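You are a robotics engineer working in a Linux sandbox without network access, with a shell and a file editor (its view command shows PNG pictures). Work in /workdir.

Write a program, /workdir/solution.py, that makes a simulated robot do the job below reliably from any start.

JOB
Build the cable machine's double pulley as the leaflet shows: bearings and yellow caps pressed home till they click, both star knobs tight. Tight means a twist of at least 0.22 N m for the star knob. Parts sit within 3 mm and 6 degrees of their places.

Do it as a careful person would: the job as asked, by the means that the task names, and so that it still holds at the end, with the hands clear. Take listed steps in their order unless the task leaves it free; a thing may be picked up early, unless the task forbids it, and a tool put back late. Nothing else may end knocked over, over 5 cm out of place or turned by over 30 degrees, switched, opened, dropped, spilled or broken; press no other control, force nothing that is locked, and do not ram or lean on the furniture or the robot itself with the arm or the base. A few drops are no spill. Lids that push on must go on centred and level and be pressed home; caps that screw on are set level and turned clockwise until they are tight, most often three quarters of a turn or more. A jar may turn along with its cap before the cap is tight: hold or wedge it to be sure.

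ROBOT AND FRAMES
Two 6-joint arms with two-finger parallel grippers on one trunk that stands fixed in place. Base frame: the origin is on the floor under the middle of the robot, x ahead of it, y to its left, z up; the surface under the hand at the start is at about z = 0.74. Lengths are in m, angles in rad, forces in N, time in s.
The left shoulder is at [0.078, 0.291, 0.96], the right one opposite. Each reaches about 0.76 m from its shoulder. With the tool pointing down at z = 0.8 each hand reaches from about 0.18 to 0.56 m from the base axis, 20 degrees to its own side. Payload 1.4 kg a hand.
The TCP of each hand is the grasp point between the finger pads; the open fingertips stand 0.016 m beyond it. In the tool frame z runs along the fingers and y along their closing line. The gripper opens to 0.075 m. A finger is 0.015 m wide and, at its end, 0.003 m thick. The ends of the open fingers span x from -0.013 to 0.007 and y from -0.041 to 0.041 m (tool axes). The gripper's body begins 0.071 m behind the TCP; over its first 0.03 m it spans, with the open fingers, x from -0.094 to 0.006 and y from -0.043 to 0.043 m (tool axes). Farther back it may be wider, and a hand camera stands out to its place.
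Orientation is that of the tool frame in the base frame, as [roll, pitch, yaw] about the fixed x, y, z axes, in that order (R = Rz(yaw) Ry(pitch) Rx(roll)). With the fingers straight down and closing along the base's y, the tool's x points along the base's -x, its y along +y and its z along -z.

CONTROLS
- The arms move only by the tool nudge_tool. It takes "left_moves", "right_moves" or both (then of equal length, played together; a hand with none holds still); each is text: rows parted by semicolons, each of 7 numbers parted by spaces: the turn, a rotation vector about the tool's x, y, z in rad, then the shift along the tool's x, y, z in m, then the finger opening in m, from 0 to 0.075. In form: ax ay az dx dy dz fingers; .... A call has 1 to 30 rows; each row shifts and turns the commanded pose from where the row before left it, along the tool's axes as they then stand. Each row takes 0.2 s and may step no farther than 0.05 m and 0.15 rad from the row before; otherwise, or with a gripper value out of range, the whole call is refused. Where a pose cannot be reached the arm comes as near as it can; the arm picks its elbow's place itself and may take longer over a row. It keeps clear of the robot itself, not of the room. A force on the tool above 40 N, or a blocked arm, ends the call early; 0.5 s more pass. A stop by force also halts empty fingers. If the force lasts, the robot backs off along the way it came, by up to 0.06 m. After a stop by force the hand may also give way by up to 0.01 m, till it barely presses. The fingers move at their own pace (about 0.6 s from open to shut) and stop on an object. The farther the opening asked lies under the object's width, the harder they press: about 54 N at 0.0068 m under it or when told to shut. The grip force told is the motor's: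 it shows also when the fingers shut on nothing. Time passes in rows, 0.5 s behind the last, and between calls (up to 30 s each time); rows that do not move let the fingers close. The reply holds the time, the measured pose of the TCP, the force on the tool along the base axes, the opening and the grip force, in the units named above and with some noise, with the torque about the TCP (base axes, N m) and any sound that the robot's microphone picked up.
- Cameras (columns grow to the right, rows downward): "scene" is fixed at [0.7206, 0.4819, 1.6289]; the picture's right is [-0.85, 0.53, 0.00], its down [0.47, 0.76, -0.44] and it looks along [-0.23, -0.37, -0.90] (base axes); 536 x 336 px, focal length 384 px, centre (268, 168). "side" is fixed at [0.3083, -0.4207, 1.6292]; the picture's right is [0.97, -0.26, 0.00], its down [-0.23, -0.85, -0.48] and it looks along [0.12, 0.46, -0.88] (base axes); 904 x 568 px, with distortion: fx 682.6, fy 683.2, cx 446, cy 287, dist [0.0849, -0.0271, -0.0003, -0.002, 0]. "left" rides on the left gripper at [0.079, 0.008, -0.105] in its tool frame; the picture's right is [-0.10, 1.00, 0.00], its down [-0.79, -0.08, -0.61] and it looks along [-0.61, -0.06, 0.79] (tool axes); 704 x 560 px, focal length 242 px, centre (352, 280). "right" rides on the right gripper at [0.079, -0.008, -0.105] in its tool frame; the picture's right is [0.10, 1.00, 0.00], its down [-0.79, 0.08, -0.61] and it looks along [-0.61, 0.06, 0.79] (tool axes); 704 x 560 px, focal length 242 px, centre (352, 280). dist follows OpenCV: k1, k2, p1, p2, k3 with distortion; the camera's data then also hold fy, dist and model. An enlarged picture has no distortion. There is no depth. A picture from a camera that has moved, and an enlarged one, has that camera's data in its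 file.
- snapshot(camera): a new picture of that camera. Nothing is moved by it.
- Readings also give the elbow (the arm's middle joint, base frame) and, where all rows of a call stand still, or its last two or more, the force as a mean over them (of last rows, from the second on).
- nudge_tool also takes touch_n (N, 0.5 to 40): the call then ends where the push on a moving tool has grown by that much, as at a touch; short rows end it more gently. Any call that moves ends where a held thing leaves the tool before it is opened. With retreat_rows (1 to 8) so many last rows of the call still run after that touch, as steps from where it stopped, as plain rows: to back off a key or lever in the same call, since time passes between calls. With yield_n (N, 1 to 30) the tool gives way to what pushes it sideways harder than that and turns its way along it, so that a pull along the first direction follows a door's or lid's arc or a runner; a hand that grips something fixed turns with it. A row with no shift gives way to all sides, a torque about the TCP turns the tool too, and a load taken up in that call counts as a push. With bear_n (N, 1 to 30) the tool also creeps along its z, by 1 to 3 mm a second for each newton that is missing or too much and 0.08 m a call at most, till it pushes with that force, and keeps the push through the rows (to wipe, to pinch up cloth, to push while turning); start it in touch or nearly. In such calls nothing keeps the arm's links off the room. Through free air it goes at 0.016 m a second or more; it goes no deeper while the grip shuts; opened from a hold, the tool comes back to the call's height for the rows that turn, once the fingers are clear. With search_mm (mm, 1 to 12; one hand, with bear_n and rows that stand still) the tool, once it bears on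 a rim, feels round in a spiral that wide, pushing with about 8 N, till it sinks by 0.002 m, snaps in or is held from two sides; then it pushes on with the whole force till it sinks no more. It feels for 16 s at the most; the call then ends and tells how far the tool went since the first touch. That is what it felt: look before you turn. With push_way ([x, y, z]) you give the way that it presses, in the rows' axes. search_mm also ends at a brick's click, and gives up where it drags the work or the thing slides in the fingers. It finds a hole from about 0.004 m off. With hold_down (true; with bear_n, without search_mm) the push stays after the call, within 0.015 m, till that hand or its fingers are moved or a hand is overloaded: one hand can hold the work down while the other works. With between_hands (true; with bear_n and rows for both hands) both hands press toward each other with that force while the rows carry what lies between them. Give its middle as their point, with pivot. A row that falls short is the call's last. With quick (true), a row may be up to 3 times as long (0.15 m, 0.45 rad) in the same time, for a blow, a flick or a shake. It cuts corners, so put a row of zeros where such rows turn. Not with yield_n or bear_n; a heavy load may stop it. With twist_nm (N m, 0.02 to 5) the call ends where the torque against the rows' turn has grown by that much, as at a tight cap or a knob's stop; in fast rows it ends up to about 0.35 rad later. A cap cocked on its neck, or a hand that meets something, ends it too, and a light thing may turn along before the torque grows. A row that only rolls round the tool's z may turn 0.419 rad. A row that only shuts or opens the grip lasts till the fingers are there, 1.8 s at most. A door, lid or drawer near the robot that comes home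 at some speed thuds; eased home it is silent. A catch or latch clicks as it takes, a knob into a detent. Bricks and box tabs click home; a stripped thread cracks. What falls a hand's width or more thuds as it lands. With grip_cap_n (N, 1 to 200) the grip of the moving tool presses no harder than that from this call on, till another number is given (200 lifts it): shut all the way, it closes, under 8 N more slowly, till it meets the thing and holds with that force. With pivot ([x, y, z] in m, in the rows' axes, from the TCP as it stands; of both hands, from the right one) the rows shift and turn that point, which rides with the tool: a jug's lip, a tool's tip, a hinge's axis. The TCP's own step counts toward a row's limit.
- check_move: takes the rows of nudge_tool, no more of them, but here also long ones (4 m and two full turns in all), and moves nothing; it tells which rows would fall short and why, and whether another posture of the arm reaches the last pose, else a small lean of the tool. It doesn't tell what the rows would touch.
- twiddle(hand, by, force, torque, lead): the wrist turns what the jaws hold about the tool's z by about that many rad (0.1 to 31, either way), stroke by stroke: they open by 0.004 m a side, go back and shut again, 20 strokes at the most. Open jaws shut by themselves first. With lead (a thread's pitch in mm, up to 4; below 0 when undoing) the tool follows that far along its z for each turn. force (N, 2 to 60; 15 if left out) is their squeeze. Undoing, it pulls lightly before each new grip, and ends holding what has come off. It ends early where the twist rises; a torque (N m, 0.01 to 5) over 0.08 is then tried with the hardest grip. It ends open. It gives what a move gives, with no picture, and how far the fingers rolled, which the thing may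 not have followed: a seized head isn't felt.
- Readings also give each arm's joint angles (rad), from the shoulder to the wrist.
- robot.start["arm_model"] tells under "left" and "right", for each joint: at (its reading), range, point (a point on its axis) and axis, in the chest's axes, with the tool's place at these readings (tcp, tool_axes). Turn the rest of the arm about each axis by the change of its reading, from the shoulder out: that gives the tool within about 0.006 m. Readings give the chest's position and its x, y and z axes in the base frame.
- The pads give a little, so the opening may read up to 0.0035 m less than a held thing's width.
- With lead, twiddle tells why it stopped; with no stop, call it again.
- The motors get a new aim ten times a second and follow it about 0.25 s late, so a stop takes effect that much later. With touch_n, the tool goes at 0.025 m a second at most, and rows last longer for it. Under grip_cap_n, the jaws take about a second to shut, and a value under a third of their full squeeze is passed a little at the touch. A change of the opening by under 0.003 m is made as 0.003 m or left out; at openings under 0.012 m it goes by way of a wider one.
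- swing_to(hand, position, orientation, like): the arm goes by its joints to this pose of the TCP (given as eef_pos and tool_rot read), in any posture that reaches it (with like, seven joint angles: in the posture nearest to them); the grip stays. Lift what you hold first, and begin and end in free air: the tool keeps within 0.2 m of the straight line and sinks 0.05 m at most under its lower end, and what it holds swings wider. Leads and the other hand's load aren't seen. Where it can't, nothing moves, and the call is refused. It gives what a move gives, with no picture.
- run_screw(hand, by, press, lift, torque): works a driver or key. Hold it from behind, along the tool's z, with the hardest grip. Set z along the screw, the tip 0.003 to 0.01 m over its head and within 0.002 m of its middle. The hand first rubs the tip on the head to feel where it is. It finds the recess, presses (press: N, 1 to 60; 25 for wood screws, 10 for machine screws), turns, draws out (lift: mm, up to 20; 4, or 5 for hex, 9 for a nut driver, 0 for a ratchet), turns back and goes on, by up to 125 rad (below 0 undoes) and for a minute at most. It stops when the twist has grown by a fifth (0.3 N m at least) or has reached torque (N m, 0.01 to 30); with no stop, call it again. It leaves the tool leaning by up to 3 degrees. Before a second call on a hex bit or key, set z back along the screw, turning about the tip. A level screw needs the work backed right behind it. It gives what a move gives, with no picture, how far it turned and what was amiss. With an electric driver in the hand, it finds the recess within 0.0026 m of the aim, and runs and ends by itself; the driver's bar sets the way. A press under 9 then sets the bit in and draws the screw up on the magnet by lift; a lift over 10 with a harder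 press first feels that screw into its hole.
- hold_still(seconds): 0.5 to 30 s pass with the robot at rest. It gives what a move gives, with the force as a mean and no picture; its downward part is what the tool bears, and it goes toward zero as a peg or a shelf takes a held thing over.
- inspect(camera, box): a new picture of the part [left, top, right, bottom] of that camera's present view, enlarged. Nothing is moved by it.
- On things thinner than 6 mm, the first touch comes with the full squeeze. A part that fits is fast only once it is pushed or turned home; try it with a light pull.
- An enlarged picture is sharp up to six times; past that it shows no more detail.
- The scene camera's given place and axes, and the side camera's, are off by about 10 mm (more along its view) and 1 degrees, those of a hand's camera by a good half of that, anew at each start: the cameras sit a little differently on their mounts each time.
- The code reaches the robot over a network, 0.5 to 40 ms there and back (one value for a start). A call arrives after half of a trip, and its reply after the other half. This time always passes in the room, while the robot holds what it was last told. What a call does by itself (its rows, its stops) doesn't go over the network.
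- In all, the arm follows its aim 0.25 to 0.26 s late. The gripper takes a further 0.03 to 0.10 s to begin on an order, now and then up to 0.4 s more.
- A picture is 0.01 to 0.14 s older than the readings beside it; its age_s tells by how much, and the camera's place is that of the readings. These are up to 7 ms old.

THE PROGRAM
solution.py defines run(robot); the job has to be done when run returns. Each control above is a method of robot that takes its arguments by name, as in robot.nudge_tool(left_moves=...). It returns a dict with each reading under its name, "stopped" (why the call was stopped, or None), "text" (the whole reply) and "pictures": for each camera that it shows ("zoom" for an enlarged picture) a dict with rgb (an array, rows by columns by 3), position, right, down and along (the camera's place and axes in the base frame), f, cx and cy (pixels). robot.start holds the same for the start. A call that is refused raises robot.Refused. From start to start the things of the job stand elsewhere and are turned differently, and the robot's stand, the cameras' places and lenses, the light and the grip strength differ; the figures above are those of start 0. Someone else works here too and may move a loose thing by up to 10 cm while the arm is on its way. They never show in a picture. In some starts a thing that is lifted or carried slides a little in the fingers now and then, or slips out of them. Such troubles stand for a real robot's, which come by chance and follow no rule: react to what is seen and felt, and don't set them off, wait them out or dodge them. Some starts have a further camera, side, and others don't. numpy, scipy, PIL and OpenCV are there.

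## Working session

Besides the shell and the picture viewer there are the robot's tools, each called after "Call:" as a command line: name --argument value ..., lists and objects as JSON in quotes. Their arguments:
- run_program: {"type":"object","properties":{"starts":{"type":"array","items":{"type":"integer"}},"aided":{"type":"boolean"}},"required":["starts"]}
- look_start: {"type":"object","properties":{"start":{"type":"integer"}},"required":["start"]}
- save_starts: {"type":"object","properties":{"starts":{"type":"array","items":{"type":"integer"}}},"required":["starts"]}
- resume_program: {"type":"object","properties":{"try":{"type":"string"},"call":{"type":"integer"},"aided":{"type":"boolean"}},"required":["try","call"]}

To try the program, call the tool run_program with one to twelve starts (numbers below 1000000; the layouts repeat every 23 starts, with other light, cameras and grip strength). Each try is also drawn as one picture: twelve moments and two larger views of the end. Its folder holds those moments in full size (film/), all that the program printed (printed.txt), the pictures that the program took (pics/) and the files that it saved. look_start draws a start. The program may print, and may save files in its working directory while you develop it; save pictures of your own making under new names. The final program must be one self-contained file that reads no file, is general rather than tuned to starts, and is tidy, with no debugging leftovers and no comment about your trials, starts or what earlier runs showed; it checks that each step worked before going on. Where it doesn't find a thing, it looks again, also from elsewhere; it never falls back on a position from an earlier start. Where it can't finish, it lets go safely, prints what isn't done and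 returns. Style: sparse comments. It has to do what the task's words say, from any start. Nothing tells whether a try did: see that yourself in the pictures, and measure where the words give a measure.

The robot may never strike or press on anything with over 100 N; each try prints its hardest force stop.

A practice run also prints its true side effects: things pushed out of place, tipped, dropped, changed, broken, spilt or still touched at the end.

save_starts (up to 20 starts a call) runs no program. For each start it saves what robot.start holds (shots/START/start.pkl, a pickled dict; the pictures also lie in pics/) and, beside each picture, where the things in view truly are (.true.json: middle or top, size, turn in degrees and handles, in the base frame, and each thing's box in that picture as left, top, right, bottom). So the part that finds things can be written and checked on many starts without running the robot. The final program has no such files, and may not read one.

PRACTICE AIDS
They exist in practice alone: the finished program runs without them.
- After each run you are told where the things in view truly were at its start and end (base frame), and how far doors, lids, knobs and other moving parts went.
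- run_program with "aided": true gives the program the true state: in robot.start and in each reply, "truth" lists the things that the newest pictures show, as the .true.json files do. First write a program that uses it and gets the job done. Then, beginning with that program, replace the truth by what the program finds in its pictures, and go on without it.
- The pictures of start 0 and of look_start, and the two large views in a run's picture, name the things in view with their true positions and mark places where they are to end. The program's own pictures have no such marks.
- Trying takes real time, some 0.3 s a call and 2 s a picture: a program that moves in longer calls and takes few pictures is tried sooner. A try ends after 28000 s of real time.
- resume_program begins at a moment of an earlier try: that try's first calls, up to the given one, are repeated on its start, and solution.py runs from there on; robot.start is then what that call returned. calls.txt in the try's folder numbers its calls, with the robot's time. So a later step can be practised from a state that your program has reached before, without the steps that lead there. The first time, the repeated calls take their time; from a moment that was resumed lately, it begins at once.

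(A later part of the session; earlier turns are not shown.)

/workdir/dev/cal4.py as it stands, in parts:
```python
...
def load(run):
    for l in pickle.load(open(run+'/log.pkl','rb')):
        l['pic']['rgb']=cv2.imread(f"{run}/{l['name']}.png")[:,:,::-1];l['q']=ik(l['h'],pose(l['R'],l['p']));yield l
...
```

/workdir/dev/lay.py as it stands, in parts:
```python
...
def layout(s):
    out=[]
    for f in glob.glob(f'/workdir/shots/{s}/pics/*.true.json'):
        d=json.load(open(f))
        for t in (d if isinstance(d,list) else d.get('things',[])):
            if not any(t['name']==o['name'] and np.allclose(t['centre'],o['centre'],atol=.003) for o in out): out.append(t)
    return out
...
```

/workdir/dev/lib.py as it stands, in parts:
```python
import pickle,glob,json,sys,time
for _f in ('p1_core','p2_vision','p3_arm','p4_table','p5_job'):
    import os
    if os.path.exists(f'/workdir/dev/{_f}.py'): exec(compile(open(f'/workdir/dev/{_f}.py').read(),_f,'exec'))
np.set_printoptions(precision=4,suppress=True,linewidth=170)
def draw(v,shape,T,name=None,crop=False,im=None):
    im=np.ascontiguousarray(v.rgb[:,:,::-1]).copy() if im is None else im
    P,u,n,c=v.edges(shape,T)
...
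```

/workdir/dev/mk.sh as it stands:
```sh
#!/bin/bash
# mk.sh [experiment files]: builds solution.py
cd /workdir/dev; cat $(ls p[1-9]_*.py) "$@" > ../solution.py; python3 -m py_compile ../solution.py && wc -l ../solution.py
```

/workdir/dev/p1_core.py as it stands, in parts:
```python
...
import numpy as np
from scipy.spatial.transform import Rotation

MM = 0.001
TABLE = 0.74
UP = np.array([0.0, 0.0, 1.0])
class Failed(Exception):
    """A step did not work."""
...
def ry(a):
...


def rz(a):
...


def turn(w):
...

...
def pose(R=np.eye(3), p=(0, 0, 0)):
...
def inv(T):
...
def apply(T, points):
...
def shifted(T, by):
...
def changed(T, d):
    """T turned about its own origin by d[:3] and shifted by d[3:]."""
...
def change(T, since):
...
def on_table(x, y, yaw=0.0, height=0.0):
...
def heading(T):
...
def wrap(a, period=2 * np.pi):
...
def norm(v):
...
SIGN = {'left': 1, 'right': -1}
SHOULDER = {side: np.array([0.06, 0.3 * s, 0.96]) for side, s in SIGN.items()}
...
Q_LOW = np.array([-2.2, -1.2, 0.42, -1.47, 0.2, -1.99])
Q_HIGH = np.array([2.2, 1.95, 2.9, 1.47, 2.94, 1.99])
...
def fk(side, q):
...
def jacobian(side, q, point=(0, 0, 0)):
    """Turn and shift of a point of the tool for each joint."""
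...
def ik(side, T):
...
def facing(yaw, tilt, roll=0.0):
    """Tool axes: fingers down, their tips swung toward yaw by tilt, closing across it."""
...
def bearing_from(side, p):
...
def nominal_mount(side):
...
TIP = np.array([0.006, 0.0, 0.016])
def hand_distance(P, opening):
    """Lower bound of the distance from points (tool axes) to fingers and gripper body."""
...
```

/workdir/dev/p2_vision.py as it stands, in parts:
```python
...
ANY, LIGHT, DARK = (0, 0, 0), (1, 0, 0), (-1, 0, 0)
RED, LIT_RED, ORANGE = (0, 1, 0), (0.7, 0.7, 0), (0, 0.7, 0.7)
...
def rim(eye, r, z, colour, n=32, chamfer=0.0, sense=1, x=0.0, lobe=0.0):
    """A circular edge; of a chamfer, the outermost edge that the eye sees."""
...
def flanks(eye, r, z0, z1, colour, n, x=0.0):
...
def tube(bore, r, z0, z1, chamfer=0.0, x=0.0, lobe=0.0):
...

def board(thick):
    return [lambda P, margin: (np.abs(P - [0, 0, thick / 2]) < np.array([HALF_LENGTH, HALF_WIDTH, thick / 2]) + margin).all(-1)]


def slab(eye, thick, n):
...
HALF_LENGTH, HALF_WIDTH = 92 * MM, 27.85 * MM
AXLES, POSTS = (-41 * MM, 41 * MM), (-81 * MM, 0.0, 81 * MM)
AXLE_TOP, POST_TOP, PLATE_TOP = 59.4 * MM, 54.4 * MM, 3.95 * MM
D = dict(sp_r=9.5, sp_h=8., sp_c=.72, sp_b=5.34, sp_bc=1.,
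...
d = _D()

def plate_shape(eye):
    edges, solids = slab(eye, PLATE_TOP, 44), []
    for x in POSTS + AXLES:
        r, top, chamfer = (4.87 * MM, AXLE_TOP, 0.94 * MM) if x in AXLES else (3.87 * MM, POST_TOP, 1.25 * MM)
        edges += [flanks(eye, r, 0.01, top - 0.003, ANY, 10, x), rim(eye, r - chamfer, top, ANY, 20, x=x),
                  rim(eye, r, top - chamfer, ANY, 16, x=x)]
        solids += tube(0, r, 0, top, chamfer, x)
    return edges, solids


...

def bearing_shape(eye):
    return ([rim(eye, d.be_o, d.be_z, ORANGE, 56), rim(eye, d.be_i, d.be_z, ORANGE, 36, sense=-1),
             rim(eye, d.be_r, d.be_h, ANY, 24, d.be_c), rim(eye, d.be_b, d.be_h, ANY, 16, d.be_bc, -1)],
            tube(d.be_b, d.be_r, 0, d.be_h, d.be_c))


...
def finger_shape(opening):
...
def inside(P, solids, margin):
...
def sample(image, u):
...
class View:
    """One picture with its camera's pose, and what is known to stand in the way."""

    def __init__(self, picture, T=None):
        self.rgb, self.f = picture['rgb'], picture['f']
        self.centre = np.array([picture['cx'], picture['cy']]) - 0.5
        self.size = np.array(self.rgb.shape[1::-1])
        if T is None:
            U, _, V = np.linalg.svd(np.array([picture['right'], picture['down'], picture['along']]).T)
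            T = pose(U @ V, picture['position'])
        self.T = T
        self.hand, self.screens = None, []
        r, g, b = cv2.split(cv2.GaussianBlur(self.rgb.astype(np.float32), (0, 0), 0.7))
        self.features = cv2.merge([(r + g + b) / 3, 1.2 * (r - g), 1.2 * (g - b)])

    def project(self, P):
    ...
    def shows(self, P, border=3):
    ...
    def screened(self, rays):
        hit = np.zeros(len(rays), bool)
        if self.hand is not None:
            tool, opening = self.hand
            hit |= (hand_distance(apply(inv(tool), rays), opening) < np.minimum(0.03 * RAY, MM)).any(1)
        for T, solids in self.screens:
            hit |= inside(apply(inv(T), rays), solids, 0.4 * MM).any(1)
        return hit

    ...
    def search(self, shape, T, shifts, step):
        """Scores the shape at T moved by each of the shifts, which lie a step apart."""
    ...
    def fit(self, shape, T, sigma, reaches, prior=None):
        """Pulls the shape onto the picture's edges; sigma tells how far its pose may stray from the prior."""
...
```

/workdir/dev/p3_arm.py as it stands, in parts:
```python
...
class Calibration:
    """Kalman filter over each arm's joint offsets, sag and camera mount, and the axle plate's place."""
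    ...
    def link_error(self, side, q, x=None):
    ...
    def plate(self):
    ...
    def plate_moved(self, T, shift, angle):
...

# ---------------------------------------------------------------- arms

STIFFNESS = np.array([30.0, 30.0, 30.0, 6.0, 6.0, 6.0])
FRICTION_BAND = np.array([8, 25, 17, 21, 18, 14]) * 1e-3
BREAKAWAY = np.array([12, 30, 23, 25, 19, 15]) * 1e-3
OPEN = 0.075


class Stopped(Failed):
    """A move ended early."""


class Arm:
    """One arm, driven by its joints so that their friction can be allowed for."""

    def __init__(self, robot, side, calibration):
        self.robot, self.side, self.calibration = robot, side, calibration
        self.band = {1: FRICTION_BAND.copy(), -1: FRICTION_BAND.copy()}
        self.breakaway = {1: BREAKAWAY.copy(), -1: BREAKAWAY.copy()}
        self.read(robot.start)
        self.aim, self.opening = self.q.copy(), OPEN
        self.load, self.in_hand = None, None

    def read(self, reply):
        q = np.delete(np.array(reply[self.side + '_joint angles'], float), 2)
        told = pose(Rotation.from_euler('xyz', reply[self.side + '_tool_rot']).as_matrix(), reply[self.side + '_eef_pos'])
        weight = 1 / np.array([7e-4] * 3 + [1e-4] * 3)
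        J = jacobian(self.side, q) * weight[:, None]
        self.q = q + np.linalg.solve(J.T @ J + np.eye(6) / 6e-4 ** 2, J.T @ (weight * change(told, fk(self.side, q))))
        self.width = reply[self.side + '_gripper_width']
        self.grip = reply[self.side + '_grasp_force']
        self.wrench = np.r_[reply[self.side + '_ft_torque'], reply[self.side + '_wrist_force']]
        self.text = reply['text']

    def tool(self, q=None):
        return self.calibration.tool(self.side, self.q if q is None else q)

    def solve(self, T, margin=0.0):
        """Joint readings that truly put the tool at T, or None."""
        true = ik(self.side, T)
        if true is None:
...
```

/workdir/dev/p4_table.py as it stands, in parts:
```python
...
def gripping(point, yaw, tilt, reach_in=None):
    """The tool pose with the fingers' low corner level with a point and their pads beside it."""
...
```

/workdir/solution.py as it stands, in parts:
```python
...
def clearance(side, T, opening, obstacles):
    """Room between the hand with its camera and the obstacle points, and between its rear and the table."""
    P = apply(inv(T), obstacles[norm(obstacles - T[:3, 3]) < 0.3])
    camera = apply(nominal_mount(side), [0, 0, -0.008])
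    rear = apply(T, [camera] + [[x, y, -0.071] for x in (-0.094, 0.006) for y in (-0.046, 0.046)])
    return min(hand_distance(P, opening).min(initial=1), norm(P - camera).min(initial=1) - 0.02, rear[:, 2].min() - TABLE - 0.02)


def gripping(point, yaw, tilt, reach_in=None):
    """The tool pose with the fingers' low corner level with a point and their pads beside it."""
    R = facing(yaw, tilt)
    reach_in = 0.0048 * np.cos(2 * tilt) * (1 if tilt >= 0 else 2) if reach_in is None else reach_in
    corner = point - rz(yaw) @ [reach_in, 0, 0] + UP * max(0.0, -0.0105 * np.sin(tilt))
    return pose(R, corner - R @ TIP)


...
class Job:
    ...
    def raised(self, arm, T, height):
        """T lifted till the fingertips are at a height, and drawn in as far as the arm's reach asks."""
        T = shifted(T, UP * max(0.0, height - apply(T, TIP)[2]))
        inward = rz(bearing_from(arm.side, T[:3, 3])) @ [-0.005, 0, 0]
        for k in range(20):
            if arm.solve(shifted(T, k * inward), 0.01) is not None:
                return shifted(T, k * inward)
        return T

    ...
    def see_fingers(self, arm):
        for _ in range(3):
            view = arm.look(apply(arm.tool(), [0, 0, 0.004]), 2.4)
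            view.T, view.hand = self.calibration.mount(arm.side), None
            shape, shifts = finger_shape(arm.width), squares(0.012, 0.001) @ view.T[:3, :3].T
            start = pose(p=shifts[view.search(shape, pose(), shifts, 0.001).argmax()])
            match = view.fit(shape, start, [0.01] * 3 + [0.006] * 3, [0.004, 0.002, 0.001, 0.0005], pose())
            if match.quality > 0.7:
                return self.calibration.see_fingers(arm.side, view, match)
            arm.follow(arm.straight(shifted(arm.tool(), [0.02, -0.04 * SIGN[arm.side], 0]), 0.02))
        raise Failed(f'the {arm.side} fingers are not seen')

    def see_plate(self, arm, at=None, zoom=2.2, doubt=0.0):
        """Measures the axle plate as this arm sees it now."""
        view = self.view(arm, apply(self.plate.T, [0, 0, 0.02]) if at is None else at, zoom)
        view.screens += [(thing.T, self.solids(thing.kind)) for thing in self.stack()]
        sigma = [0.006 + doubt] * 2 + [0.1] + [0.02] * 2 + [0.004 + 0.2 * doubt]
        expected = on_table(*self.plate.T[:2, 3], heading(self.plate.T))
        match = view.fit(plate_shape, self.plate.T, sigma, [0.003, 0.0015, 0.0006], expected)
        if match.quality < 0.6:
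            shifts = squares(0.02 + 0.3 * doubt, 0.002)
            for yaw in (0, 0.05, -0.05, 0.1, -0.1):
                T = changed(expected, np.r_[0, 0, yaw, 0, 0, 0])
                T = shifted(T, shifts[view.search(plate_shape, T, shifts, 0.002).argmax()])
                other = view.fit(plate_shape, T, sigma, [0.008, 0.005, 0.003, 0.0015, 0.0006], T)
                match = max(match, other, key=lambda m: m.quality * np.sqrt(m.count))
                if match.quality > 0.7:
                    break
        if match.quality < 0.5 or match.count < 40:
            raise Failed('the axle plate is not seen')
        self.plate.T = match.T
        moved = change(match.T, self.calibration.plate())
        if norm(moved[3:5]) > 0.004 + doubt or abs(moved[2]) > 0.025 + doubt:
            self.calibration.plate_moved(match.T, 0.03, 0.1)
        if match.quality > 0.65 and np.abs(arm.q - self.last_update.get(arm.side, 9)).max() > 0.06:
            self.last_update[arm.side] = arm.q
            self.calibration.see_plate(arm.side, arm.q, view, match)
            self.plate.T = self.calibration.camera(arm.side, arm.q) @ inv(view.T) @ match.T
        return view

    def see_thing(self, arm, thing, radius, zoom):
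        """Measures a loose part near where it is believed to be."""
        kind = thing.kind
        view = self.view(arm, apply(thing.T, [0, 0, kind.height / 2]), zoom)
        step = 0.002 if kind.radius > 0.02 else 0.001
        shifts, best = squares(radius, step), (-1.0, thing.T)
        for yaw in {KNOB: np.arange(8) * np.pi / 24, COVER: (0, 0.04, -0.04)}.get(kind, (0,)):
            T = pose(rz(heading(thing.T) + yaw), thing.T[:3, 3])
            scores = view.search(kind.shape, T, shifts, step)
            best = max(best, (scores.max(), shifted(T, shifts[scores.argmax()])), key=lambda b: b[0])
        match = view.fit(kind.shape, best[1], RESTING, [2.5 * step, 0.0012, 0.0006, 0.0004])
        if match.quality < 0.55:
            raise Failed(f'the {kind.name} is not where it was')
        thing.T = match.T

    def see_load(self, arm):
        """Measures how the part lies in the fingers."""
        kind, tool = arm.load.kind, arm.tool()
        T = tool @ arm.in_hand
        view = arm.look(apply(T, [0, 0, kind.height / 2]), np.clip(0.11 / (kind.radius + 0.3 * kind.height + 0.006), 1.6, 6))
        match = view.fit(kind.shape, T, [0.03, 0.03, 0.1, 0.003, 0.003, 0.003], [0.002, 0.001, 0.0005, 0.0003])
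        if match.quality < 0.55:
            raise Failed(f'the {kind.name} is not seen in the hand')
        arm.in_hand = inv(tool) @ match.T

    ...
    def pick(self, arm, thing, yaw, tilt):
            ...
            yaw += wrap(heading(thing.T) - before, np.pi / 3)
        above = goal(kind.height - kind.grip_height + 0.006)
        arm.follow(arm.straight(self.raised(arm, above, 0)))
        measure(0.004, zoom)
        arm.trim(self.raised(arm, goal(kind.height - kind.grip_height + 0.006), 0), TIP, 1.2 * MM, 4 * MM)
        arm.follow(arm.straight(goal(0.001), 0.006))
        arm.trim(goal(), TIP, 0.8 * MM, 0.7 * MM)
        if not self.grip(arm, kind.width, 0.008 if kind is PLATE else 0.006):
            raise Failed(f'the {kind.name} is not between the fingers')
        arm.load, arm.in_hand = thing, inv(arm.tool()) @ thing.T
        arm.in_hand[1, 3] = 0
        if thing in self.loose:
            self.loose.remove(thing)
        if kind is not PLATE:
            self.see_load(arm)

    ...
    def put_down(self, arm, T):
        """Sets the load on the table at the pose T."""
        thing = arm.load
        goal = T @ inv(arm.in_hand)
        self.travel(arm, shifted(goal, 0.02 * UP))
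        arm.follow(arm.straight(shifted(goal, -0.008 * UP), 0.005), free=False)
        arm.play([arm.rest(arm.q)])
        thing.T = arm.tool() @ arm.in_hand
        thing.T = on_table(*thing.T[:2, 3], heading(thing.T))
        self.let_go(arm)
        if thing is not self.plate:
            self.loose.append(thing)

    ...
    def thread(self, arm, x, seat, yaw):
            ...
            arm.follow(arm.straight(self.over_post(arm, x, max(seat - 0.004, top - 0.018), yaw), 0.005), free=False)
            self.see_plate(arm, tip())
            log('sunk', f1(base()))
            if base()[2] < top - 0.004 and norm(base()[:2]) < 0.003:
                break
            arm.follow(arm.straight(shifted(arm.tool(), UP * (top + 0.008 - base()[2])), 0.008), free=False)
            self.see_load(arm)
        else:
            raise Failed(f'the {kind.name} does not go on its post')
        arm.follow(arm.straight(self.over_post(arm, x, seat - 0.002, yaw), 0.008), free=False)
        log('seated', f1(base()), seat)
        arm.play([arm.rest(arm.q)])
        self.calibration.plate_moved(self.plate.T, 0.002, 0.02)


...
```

Call:
run_program --starts '[0]' --aided true

```text
start 0: the program ran to its end; ended at 118 s after 67 calls; force stops 2, the hardest at 47 N; side effects: none; picture: runs/011_start0/film.png
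truly, at the start (base frame, m): axle plate middle [0.417, 0.072, 0.77], turned 5.0 degrees; axle spacer middle [0.66, 0.389, 0.744], turned 80.0 degrees; axle spacer middle [0.537, 0.415, 0.744], turned -82.0 degrees; cable sheave middle [0.378, 0.289, 0.749], turned 163.0 degrees; axle spacer middle [0.385, 0.161, 0.744], turned 104.0 degrees; axle spacer middle [0.57, 0.069, 0.744], turned 14.0 degrees; cable sheave middle [0.51, 0.176, 0.749], turned 15.0 degrees; guard sleeve middle [0.303, -0.021, 0.757], turned 18.0 degrees; guard sleeve middle [0.469, -0.016, 0.757], turned -133.0 degrees; guard sleeve middle [0.537, -0.251, 0.757], turned -175.0 degrees; cover plate middle [0.655, 0.116, 0.756], turned -94.0 degrees; ball bearing middle [0.623, 0.253, 0.744], turned -138.0 degrees; star knob middle [0.571, -0.136, 0.752], turned 52.0 degrees; ball bearing middle [0.565, 0.328, 0.744], turned 137.0 degrees; star knob middle [0.406, -0.257, 0.752], turned 115.0 degrees; post cap middle [0.614, -0.258, 0.747], turned -130.0 degrees
truly, at the end (base frame, m): axle plate middle [0.417, 0.072, 0.77], turned 5.0 degrees; axle spacer middle [0.66, 0.389, 0.744], turned 80.0 degrees; axle spacer middle [0.537, 0.415, 0.744], turned -82.0 degrees; cable sheave middle [0.378, 0.289, 0.749], turned 163.0 degrees; axle spacer middle [0.385, 0.161, 0.744], turned 104.0 degrees; axle spacer middle [0.57, 0.069, 0.744], turned 14.0 degrees; cable sheave middle [0.51, 0.176, 0.749], turned 15.0 degrees; guard sleeve middle [0.303, -0.021, 0.757], turned 18.0 degrees; guard sleeve middle [0.469, -0.016, 0.757], turned -133.0 degrees; guard sleeve middle [0.537, -0.251, 0.757], turned -175.0 degrees; cover plate middle [0.655, 0.116, 0.756], turned -94.0 degrees; ball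 bearing middle [0.623, 0.253, 0.744], turned -138.0 degrees; star knob middle [0.571, -0.136, 0.752], turned 52.0 degrees; ball bearing middle [0.565, 0.328, 0.744], turned 137.0 degrees; star knob middle [0.406, -0.257, 0.752], turned 115.0 degrees; post cap middle [0.614, -0.258, 0.747], turned -130.0 degrees
```

```bash
cd /workdir; cat runs/011_start0/out.txt | cut -c1-420
```

```text
4/0 probe start [-0.1 -7.0 5.2 -1.2 -0.2 -0.3] band [6.5 25.5 9.9 19.7 20.1 13.9]
6/0 touch [277.5 22.5 739.8] [1.1 38.2 0.8 -50.5 2.6 -5.3] [ 0.02 -0.09  0.06 -3.9   4.9   9.5 ]
7/0 press 10 tip [271.2 30.0 732.7] aim-q [-0.6 119.9 74.0 69.5 27.4 -0.2] dq [0.6 15.3 10.4 7.1 0.5 0.1] tau [-0.1305  9.1187  5.2138  0.6939  0.1533 -0.0177] [ 0.05 -0.24  0.04 -0.7   0.1  27.8 ]
8/0 still [271.2 30.0 732.7] [ 0.02 -0.22  0.02 -0.6   0.   26.2 ]
9/0 eased [277.1 23.1 740.2] [ 0.02 -0.16  0.02 -1.6   0.9   8.6 ]
13/0 probe 10 [-1.3 -3.4 -1.1 -4.5 -1.9 2.6] band [8.8 23.9 12.5 20.4 23.0 14.5]
16/0 probe swung [0.6 -0.9 -3.5 -2.4 -0.2 0.6] band [7.2 20.9 12.8 21.5 20.7 13.0]
18/0 touch [277.9 22.5 739.8] [1.4 38.6 -0.7 -48.5 1.4 -9.6] [ 0.07 -0.07  0.06 -2.6   4.7  12.1 ]
19/0    ! stops so far: 1, the hardest at 47 N | stopped in row 8 (left hand): the force on the tool passed its limit at 47 N (the readings are from after the stop); the commanded pose is now the measured one
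19/0 STOP stopped in row 8 (left hand): the force on the tool passed its limit at 47 N (the readings are from after the stop); the commanded pose is now the measured one
19/0 press 20 tip [276.9 22.9 739.6] aim-q [0.0 0.0 0.0 0.0 0.0 0.0] dq [1.1 -0.1 1.3 1.6 -0.4 0.2] tau [ 0.2493  2.9722  1.4442  0.0121 -0.1464 -0.0479] [ 0.12 -0.09  0.07 -0.3   1.2   9.6 ]
19/0 time: 43.9
left_eef_pos: [0.2796, 0.0191, 0.7602]
left_tool_rot: [-3.14, 0.356, 1.581]
left_wrist_force: [-0.3, 1.2, 9.6]
left_ft_torque: [0.12, -0.09, 0.07]
left_gripper_width: 0.0202
left_grasp_force: 0.0
left_joint angles: [0.876, 0.527, 0.0, 2.112, 0.225, 1.347, -0.653]
left_elbow: [0.158, 0.183, 1.1879]
right_eef_pos: [0.2472, -0.5377, 0.9963]
right_tool_rot: [-3.133, 0.18, 2.229]
right_wrist_force: [0.1, -0.6, 0.0]
right_ft_torque: [-0.02, -0.02, -0.03]
right_gripper_width: 0.075
right_grasp_force: 0.0
right_joint angles: [-0.899, 0.12, 0.0, 1.618, 1.225, 1.583, 0.014]
right_elbow: [0.0919, -0.3399, 1.2221]
left joints allow a turn about the tool's z of: [1.396, -2.793]
chest position: [0.0, 0.0001, 0.96]
chest axes: [[1.0, 0.0001, 0.0001], [-0.0001, 1.0, 0.0], [-0.0001, 0.0, 1.0]]
stops so far: 1, the hardest at 47 N
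stopped in row 8 (left hand): the force on the tool passed its limit at 47 N (the readings are from after the stop); the commanded pose is now the measured one
20/0    ! stops so far: 1, the hardest at 47 N
20/0 still [277.0 22.2 740.1] [ 0.04 -0.11 -0.01 -0.3   1.8   9.7 ]
21/0    ! stops so far: 1, the hardest at 47 N
21/0 eased [277.1 22.2 740.2] [ 0.02 -0.08  0.   -0.2   1.5   8.1 ]
22/0    ! stops so far: 1, the hardest at 47 N
23/0    ! stops so far: 1, the hardest at 47 N
24/0    ! stops so far: 1, the hardest at 47 N
25/0    ! stops so far: 1, the hardest at 47 N
25/0 probe 20 [-4.0 -21.7 -11.0 -5.8 -0.3 -2.1] band [5.0 21.1 16.0 18.4 22.3 16.1]
26/0    ! stops so far: 1, the hardest at 47 N
27/0    ! stops so far: 1, the hardest at 47 N
28/0    ! stops so far: 1, the hardest at 47 N
28/0 probe swung [-1.5 -2.6 -1.8 -1.1 -1.8 -1.0] band [7.9 20.3 18.4 16.4 20.8 17.1]
29/0    ! stops so far: 1, the hardest at 47 N
30/0    ! stops so far: 1, the hardest at 47 N
30/0 touch [277.6 21.7 739.8] [-1.4 37.0 2.1 -53.1 2.1 0.0] [ 0.05 -0.12  0.   -2.8   3.5  10.8 ]
31/0    ! stops so far: 2, the hardest at 47 N | stopped in row 6 (left hand): the force on the tool passed its limit at 45 N (the readings are from after the stop); the commanded pose is now the measured one
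31/0 STOP stopped in row 6 (left hand): the force on the tool passed its limit at 45 N (the readings are from after the stop); the commanded pose is now the measured one
31/0 press 30 tip [276.7 22.0 739.8] aim-q [0.0 0.0 0.0 0.0 0.0 0.0] dq [1.6 -0.3 0.5 2.5 0.0 -0.4] tau [ 0.218   2.9753  1.6881  0.1919 -0.1877  0.0253] [ 0.14 -0.13  0.03  0.2   0.6   9.1 ]
32/0    ! stops so far: 2, the hardest at 47 N
32/0 still [276.9 21.5 740.3] [ 0.   -0.15  0.05 -0.1   2.1   9.6 ]
33/0    ! stops so far: 2, the hardest at 47 N
33/0 eased [277.0 21.5 740.3] [ 0.   -0.13  0.02 -2.    2.9   9.  ]
34/0    ! stops so far: 2, the hardest at 47 N
35/0    ! stops so far: 2, the hardest at 47 N
36/0    ! stops so far: 2, the hardest at 47 N
37/0    ! stops so far: 2, the hardest at 47 N
37/0 probe 30 [-2.6 -23.7 -12.3 -1.2 -0.6 -1.6] band [7.2 22.9 10.6 24.1 20.2 15.5]
38/0    ! stops so far: 2, the hardest at 47 N
39/0    ! stops so far: 2, the hardest at 47 N
40/0    ! stops so far: 2, the hardest at 47 N
40/0 probe swung [-0.9 -1.8 -4.1 0.7 -1.8 0.7] band [8.6 21.4 14.2 21.0 21.0 15.5]
41/0    ! stops so far: 2, the hardest at 47 N
42/0    ! stops so far: 2, the hardest at 47 N
42/0 deep 0.02 [278.9 21.6 739.3] [1.0 59.3 4.9 -77.0 2.7 2.3] [ 0.07 -0.11 -0.02 -5.    5.9  17.8 ]
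42/0 ue: [-0.01, 0.04, -0.01]
right_gripper_width: 0.075
right_grasp_force: 0.1
right_joint angles: [-0.899, 0.12, 0.0, 1.618, 1.223, 1.583, 0.014]
right_elbow: [0.0919, -0.3399, 1.2221]
left joints allow a turn about the tool's z of: [1.396, -2.793]
chest position: [-0.0001, 0.0001, 0.96]
chest axes: [[1.0, 0.0, 0.0003], [0.0, 1.0, -0.0001], [-0.0003, 0.0001, 1.0]]
stops so far: 2, the hardest at 47 N
43/0    ! stops so far: 2, the hardest at 47 N
43/0 rest [279.2 21.8 740.5] [1.3 2.6 -2.0 -7.4 2.2 1.5] [ 0.04 -0.13  0.01 -0.7   1.1   5.1 ]
44/0    ! stops so far: 2, the hardest at 47 N
45/0    ! stops so far: 2, the hardest at 47 N
46/0    ! stops so far: 2, the hardest at 47 N
47/0    ! stops so far: 2, the hardest at 47 N
47/0 probe 0.02 [0.4 -1.0 -4.0 2.0 -0.5 0.1] band [7.3 23.5 13.8 19.8 21.2 18.4]
48/0    ! stops so far: 2, the hardest at 47 N
49/0    ! stops so far: 2, the hardest at 47 N
49/0 deep 0.035 [279.7 19.7 738.1] [0.5 101.4 10.9 -118.8 4.1 -2.0] [ 0.14 -0.03 -0.12 -6.4   9.2  27.8 ]
49/0 que: [-0.02, 0.01, 0.01]
right_gripper_width: 0.075
right_grasp_force: 0.1
right_joint angles: [-0.899, 0.12, 0.0, 1.618, 1.223, 1.583, 0.014]
right_elbow: [0.0919, -0.3399, 1.2221]
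left joints allow a turn about the tool's z of: [1.396, -2.793]
chest position: [-0.0002, 0.0001, 0.96]
chest axes: [[1.0, 0.0, 0.0004], [0.0, 1.0, -0.0001], [-0.0004, 0.0001, 1.0]]
stops so far: 2, the hardest at 47 N
50/0    ! stops so far: 2, the hardest at 47 N
50/0 rest [280.4 19.8 740.4] [2.3 5.8 -0.5 -10.5 2.7 1.6] [ 0.03 -0.12  0.   -1.3   0.5   6.2 ]
51/0    ! stops so far: 2, the hardest at 47 N
52/0    ! stops so far: 2, the hardest at 47 N
53/0    ! stops so far: 2, the hardest at 47 N
54/0    ! stops so far: 2, the hardest at 47 N
54/0 probe 0.035 [0.7 0.3 -1.1 -5.2 -0.4 1.8] band [5.6 23.8 10.6 22.9 20.1 16.5]
55/0    ! stops so far: 2, the hardest at 47 N
56/0    ! stops so far: 2, the hardest at 47 N
56/0 bear_n 10 [279.9 19.5 739.6] [ 0.1   0.1  -0.04 -2.9   4.1  12.6 ] None
56/0 time: 112.3
left_eef_pos: [0.2826, 0.0158, 0.7603]
left_tool_rot: [3.136, 0.363, 1.571]
left_wrist_force: [-2.9, 4.1, 12.6]
left_mean force: [-1.89, 3.6, 11.55]
left_ft_torque: [0.1, 0.1, -0.04]
left_gripper_width: 0.0202
left_grasp_force: 0.1
left_joint angles: [0.876, 0.532, 0.0, 2.103, 0.218, 1.346, -0.661]
left_elbow: [0.1591, 0.1821, 1.1869]
right_eef_pos: [0.2471, -0.5379, 0.9963]
right_tool_rot: [-3.133, 0.18, 2.227]
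right_wrist_force: [0.6, 0.4, 0.0]
right_mean force: [0.08, -0.21, 0.27]
56/0 bear_n 25 [279.6 19.7 738.3] [ 0.15  0.12 -0.09 -4.7   8.4  26.7 ] None
56/0 time: 117.8
left_eef_pos: [0.2822, 0.016, 0.7589]
left_tool_rot: [3.136, 0.363, 1.571]
left_wrist_force: [-4.7, 8.4, 26.7]
left_mean force: [-4.55, 7.85, 25.36]
left_ft_torque: [0.15, 0.12, -0.09]
left_gripper_width: 0.0202
left_grasp_force: 0.2
left_joint angles: [0.876, 0.536, 0.0, 2.103, 0.215, 1.346, -0.66]
left_elbow: [0.1589, 0.1809, 1.187]
right_eef_pos: [0.2471, -0.5379, 0.9963]
right_tool_rot: [-3.133, 0.18, 2.227]
right_wrist_force: [0.1, -0.3, 1.3]
right_mean force: [0.31, -0.28, 0.15
```

```bash
cd /workdir/dev; cat > an7.py <<'E'
from lib import *
from lay import layout
def ok(side,T,m=.03):
    q=ik(side,T);return q is not None and (q>Q_LOW+m).all() and (q<Q_HIGH-m).all()
for s in range(12):
    c=[t for t in layout(s) if t['name']=='cover plate'][0];p=np.array([*c['centre'][:2],TABLE+.016]);h=np.radians(c['yaw'])
    side=min(SIGN,key=lambda k:norm((p-SHOULDER[k])[:2]));b=bearing_from(side,p);r=norm((p-SHOULDER[side])[:2])
    h=b+wrap(h-b,np.pi);out=[]
    for roll in(0,13,25):
        best=None
        for off in np.arange(0,.086,.005):
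            for tilt in np.radians([20,30,40,50]):
                for sg in(1,-1):
                    R=facing(h,tilt,sg*np.radians(roll));g=p-rz(h)@[off,0,0];T=pose(R,g-R@TIP)
                    if best is None and ok(side,T) and ok(side,shifted(T,UP*.015)): best=(round(off*1e3),round(np.degrees(tilt)))
        out.append(best)
    n=h+np.pi/2;n=b+wrap(n-b,np.pi);hook=[np.degrees(t) for t in np.radians(np.arange(10,60,2)) if ok(side,gripping(p+rz(n)@[.036,0,-.014],n,t,0))]
    print(s,side,'r %.3f'%r,'angle %.0f'%np.degrees(wrap(h-b)),out,'hook tilt',np.round(hook[:1]),np.round(hook[-1:]))
E
python3 an7.py; python3 - <<'E'
import cv2,json,numpy as np
ims=[]
for s in (0,1,2,3,5,7,9,11):
    import glob
    f=glob.glob(f'/workdir/shots/{s}/pics/*scene.png')[0];d=json.load(open(f[:-4]+'.true.json'));d=d if isinstance(d,list) else d['things']
    c=[t for t in d if t['name']=='cover plate']
    if not c: continue
    b=c[0]['box'];im=cv2.getRectSubPix(cv2.imread(f),(150,120),((b[0]+b[2])/2,(b[1]+b[3])/2));ims.append(cv2.resize(im,None,fx=2.6,fy=2.6,interpolation=cv2.INTER_CUBIC))
while len(ims)%4: ims.append(ims[0]*0)
cv2.imwrite('/workdir/pics/m.png',np.vstack([np.hstack(ims[i:i+4]) for i in range(0,len(ims),4)]))
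E
```

```text
0 left r 0.623 angle -77 [None, None, (0, 20)] hook tilt [42.] [58.]
1 left r 0.630 angle -71 [None, None, (0, 20)] hook tilt [44.] [58.]
2 left r 0.625 angle -72 [None, None, (0, 20)] hook tilt [42.] [58.]
3 left r 0.599 angle -70 [None, (0, 30), (0, 20)] hook tilt [36.] [58.]
4 left r 0.590 angle -64 [(0, 50), (0, 20), (0, 20)] hook tilt [34.] [58.]
5 left r 0.481 angle -61 [(0, 20), (0, 20), (0, 20)] hook tilt [10.] [58.]
6 left r 0.616 angle -79 [None, None, (0, 20)] hook tilt [40.] [58.]
7 left r 0.640 angle -78 [None, None, (0, 20)] hook tilt [46.] [58.]
8 right r 0.624 angle 64 [None, (0, 40), (0, 20)] hook tilt [44.] [58.]
9 left r 0.576 angle -82 [None, (0, 20), (0, 20)] hook tilt [30.] [58.]
10 left r 0.611 angle -77 [None, None, (0, 20)] hook tilt [38.] [58.]
11 right r 0.586 angle 58 [(0, 40), (0, 20), (0, 20)] hook tilt [34.] [58.]
```

View /workdir/pics/m.png

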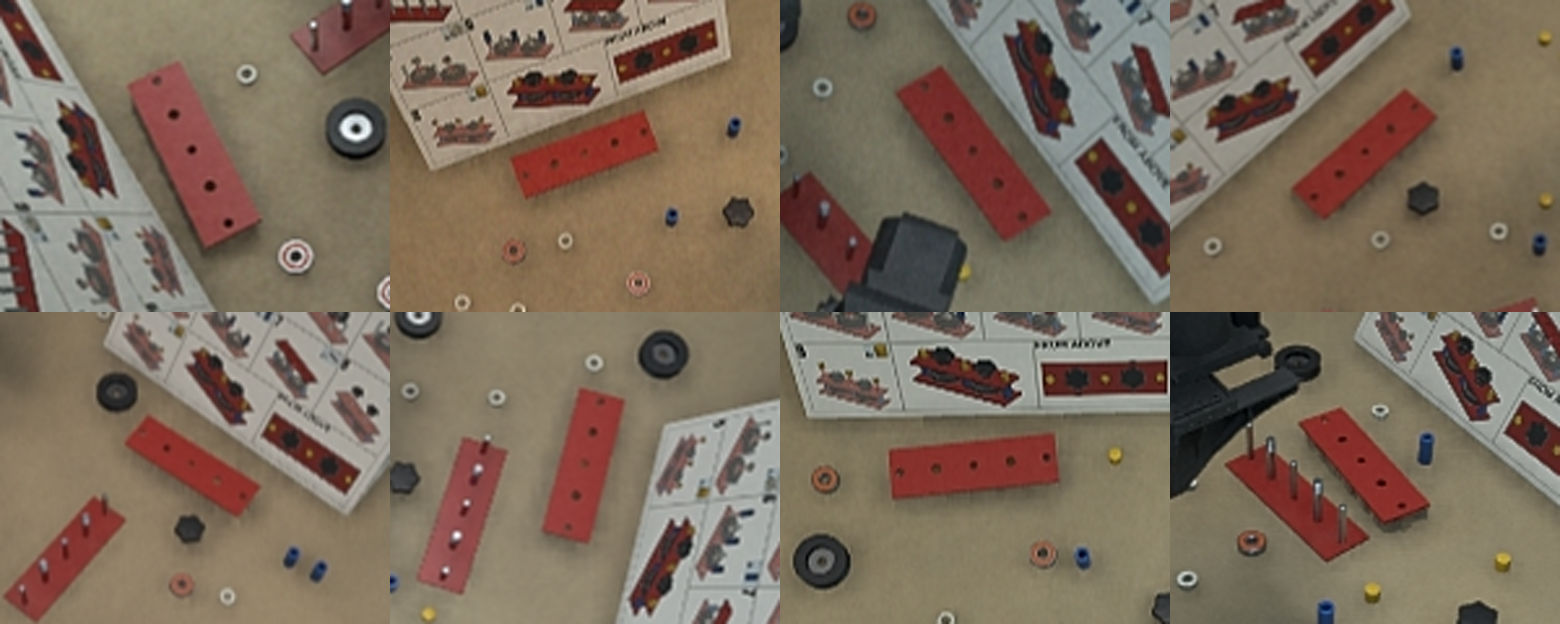

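```bash
cd /workdir/dev; cp -r /workdir/dev /workdir/dev_old1; python3 - <<'E'
import re
s=open('p3_arm.py').read()
i=s.index('# ---------------------------------------------------------------- arms')
s=s[:i]+'''# ---------------------------------------------------------------- arms

STIFFNESS = np.array([80.0, 80.0, 80.0, 10.0, 10.0, 10.0])
FRICTION_BAND = np.array([8, 24, 16, 21, 19, 14]) * 1e-3
BREAKAWAY = np.array([12, 30, 23, 25, 19, 15]) * 1e-3
SHOULDER_ONLY = np.eye(6)[1]
OPEN = 0.075


class Stopped(Failed):
    """A move ended early."""


class Arm:
    """One arm, driven by its joints so that their friction can be allowed for."""

    def __init__(self, robot, side, calibration):
        self.robot, self.side, self.calibration = robot, side, calibration
        self.band = {1: FRICTION_BAND.copy(), -1: FRICTION_BAND.copy()}
        self.breakaway = {1: BREAKAWAY.copy(), -1: BREAKAWAY.copy()}
        self.clicks = 0
        self.read(robot.start)
        self.aim, self.opening = self.q.copy(), OPEN
        self.load, self.in_hand, self.weight = None, None, 0.0

    def read(self, reply):
        q = np.delete(np.array(reply[self.side + '_joint angles'], float), 2)
        told = pose(Rotation.from_euler('xyz', reply[self.side + '_tool_rot']).as_matrix(), reply[self.side + '_eef_pos'])
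        weight = 1 / np.array([7e-4] * 3 + [1e-4] * 3)
        J = jacobian(self.side, q) * weight[:, None]
        self.q = q + np.linalg.solve(J.T @ J + np.eye(6) / 6e-4 ** 2, J.T @ (weight * change(told, fk(self.side, q))))
        self.width = reply[self.side + '_gripper_width']
        self.grip = reply[self.side + '_grasp_force']
        self.wrench = np.r_[reply[self.side + '_ft_torque'], reply[self.side + '_wrist_force']]
        self.text = reply['text']
        self.clicks += 'click' in reply['text']

    def tool(self, q=None):
        return self.calibration.tool(self.side, self.q if q is None else q)

    def solve(self, T, margin=0.0):
        """Joint readings that truly put the tool at T, or None."""
        true = ik(self.side, T)
        if true is None:
            return None
        q = true - self.calibration.link_error(self.side, true)
        return q if (q > Q_LOW + margin).all() and (q < Q_HIGH - margin).all() else None

    def need(self, T):
        q = self.solve(T)
        if q is None:
            raise Failed(f'the {self.side} arm does not reach')
        return q

    def effort(self, q, force):
        """How far the aim must lie beyond q for the fingertips to exert a force."""
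        return jacobian(self.side, q, TIP)[3:].T @ force / STIFFNESS

    def rest(self, q, way=0):
        """The aim in the middle of the friction band round q, or at its edge for joints that move."""
        return (q + (self.band[1] - self.band[-1]) / 2 + way * (self.band[1] + self.band[-1]) / 2
                + self.effort(q, self.weight * UP))

    def swing(self, q):
        """Moves by an absolute command, after which the aim is known for sure."""
        T = fk(self.side, q)
        self.read(self.robot.swing_to(hand=self.side, position=T[:3, 3].tolist(), like=np.insert(q, 2, 0).tolist(),
                                      orientation=Rotation.from_matrix(T[:3, :3]).as_euler('xyz').tolist()))
        self.aim = q.copy()

    def play(self, aims, openings=None, **options):
        """Sends joint aims, one a row."""
        rows, before = [], fk(self.side, self.aim)
        for i, aim in enumerate(aims):
            aim = np.clip(aim, Q_LOW - 0.055, Q_HIGH + 0.055)
            T = fk(self.side, aim)
            d = change(T, before)
            parts = int(max(1, np.ceil(norm(d[:3]) / 0.145), np.ceil(norm(d[3:]) / 0.048)))
            opening = self.opening if openings is None else openings[i]
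            for _ in range(parts):
                R = before[:3, :3].T
                rows.append((np.r_[R @ d[:3] / parts, R @ d[3:] / parts, np.clip(opening, 0, OPEN)], aim))
                before = changed(before, d / parts)
        for i in range(0, len(rows), 30):
            batch = rows[i:i + 30]
            moves = '; '.join(' '.join(f'{v:.7f}' for v in row) for row, _ in batch)
            reply = self.robot.nudge_tool(**{self.side + '_moves': moves}, **options)
            self.read(reply)
            self.aim, self.opening = batch[-1][1], batch[-1][0][6]
            if reply['stopped']:
                self.aim = self.q.copy()
                raise Stopped(reply['stopped'])

    def leading(self, path):
        """Aims for a list of joint readings that lead each joint by its friction, and each joint's last way."""
        way, turning_point, aims = np.zeros(6), self.q, []
        for q in path:
            moving = np.abs(q - turning_point) > 0.002
            way = np.where(moving, np.sign(q - turning_point), way)
            turning_point = np.where(moving, q, turning_point)
            aims.append(self.rest(q, way))
        return aims, way

    def follow(self, path, opening=None, free=True):
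        """Runs along a list of joint readings; in free air, learns the friction from where it ends."""
        aims, way = self.leading(path)
        last_stretch = path[-1] - np.vstack([self.q, path])[-min(4, len(path) + 1)]
        aims += [aims[-1]] * 2 + [self.rest(path[-1])]
        self.play(aims, None if opening is None else [opening] * len(aims))
        if free and self.weight < 2:
            for j in np.flatnonzero(last_stretch * way > 0.012):
                band = self.band[int(way[j])]
                short = np.clip(way[j] * (path[-1][j] - self.q[j]), -0.01, 0.01)
                band[j] = np.clip(band[j] + 0.4 * short, 0.3 * FRICTION_BAND[j], 2 * FRICTION_BAND[j])

    def straight(self, T, step=0.012, since=None):
        """Joint readings along the straight line to T."""
        since = self.tool() if since is None else since
        d = change(T, since)
        n = int(max(1, np.ceil(norm(d[3:]) / step), np.ceil(norm(d[:3]) / (8 * step))))
        return [self.need(changed(since, d * k / n)) for k in range(1, n + 1)]

    def pulse(self, dq):
        """Shifts joints by less than they slip: a short kick past the friction, then back to its middle."""
        before, way = self.q, np.sign(dq)
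        push = np.where(way > 0, self.breakaway[1], self.breakaway[-1]) + 1.3 * np.abs(dq)
        kick = np.where(way == 0, self.rest(before), before + way * push + self.effort(before, self.weight * UP))
        self.play([kick, kick, self.rest(before + dq)])
        moved = (self.q - before) * way
        for j in np.flatnonzero(way):
            breakaway = self.breakaway[int(way[j])]
            short = max(0.004, abs(dq[j])) if moved[j] < 0.0007 else 0.7 * (abs(dq[j]) - moved[j])
            breakaway[j] = np.clip(breakaway[j] + np.clip(short, -0.005, 0.005), 0.4 * BREAKAWAY[j], 1.8 * BREAKAWAY[j])

    def poised(self, T, gap):
        """The joint readings from which the shoulder alone lowers the tool by gap to T."""
        q = self.need(T)
        return q + SHOULDER_ONLY * gap / jacobian(self.side, q, TIP)[5, 1]

    def miss(self, T, point, gap):
        """How far a point of the tool is from being poised over T (sideways, in height, in heading), and its Jacobian."""
        J = jacobian(self.side, self.q, point)
        skew = np.eye(6)[[3, 4, 5, 2]]
        skew[:2, 5] = -J[3:5, 1] / J[5, 1]
        return skew @ change(T @ pose(p=point), self.tool() @ pose(p=point)) + [0, 0, gap, 0], skew @ J

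    def trim(self, T, point, gap, tolerance):
        """Poises a point of the tool over its place at T; tells whether it had to be moved."""
        for attempt in range(14):
            miss, J = self.miss(T, point, gap)
            wrong = np.array([norm(miss[:2]), norm(miss[:2]), abs(miss[2]), abs(miss[3])]) > np.array(tolerance)[[0, 0, 1, 2]]
            dq = self.poised(T, gap) - self.q
            if attempt < 3 and (np.abs(dq) > np.array([6, 14, 8, 18, 18, 14]) * 1e-3).any():
                dq[np.abs(dq) < 0.003] = 0
            elif not wrong.any():
                break
            else:
                wrong[:2] |= wrong[3]
                joints, dq = np.array([3, 4, 1, 5])[wrong], np.zeros(6)
                dq[joints] = np.linalg.solve(J[wrong][:, joints], miss[wrong])
                dq[:5] *= np.abs(dq[:5]) * norm(J[:3, :5].T) > 0.5 * tolerance[0]
            self.pulse(dq)
        return attempt > 0

    def dip(self, height):
        """Lowers the fingertips by the shoulder alone, which keeps them on a known arc."""
        dq = SHOULDER_ONLY * -height / jacobian(self.side, self.q, TIP)[5, 1]
        self.follow([self.q + dq * k for k in (0.35, 0.7, 1.0)], free=False)

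    def bear(self, force):
        """Presses the fingertips, already in touch, straight down."""
        effort = self.effort(self.q, -force * UP)
        goal = self.rest(self.q, np.clip(effort / 0.015, -1, 1)) + effort
        self.play(list(np.linspace(self.aim, goal, 7)[1:]) + [goal] * 2)

    def relax(self):
        self.play(list(np.linspace(self.aim, self.rest(self.q), 2 + int(np.abs(self.aim - self.q).max() / 0.04))[1:]))

    def set_opening(self, opening):
        steps = list(np.linspace(self.opening, opening, 2 + int(abs(opening - self.opening) / 0.005))[1:]) + [opening] * 2
        self.play([self.aim] * len(steps), steps)

    def look(self, at=None, zoom=1.0):
        """A picture from the hand camera, enlarged round a point."""
        view = photograph(self.robot, self.side, self.calibration.camera(self.side, self.q), at, zoom)
        view.hand = self.tool(), self.width
        return view
'''
open('p3_arm.py','w').write(s)

s=open('p2_vision.py').read()
s=s.replace('''def board(thick):
    return [lambda P, margin: (np.abs(P - [0, 0, thick / 2]) < np.array([HALF_LENGTH, HALF_WIDTH, thick / 2]) + margin).all(-1)]
''','''def board(thick, holes):
    def contains(P, margin):
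        hit = (np.abs(P - [0, 0, thick / 2]) < np.array([HALF_LENGTH, HALF_WIDTH, thick / 2]) + margin).all(-1)
        for x, r in holes:
            hit[hit] = np.hypot(P[hit][:, 0] - x, P[hit][:, 1]) > r - margin
        return hit
    return [contains]
''')
i=s.index('def plate_shape');j=s.index('def bearing_shape')
s=s[:i]+'''def post_shape(x):
    r, top, chamfer = (4.87 * MM, AXLE_TOP, 0.94 * MM) if x in AXLES else (3.87 * MM, POST_TOP, 1.25 * MM)
    return lambda eye: ([flanks(eye, r, 0.01, top - 0.003, ANY, 12, x), rim(eye, r - chamfer, top, ANY, 20, x=x),
                         rim(eye, r, top - chamfer, ANY, 16, x=x)], tube(0, r, 0, top, chamfer, x))


def plate_shape(eye):
    posts = [post_shape(x)(eye) for x in POSTS + AXLES]
    return slab(eye, PLATE_TOP, 44) + sum((edges for edges, _ in posts), []), sum((solids for _, solids in posts), [])


def cover_shape(eye):
    holes = [(x, d.co_a) for x in AXLES] + [(x, d.co_p) for x in POSTS]
    return slab(eye, d.co_h, 44) + [rim(eye, r, d.co_h, RED, 20, d.co_c, -1, x) for x, r in holes], board(d.co_h, holes)


def covered_plate_shape(eye):
    edges, solids = plate_shape(eye)
    return edges + [edge + np.eye(12)[2] * COVER_SEAT for edge in slab(eye - UP * COVER_SEAT, d.co_h, 44)], solids


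def spacer_shape(eye):
    return ([rim(eye, d.sp_r, d.sp_h, ANY, 48, d.sp_c), rim(eye, d.sp_b, d.sp_h, LIGHT, 32, d.sp_bc, -1),
             rim(eye, d.sp_r, 0.4 * MM, ANY, 32)], tube(d.sp_b, d.sp_r, 0, d.sp_h, d.sp_bc))


'''+s[j:]
s=s.replace("AXLE_TOP, POST_TOP, PLATE_TOP = 59.4 * MM, 54.4 * MM, 3.95 * MM","AXLE_TOP, POST_TOP, PLATE_TOP, COVER_SEAT = 59.4 * MM, 54.4 * MM, 3.95 * MM, 39 * MM")
s=s.replace('''    def __init__(self, picture, T=None):
        self.rgb, self.f = picture['rgb'], picture['f']
        self.centre = np.array([picture['cx'], picture['cy']]) - 0.5
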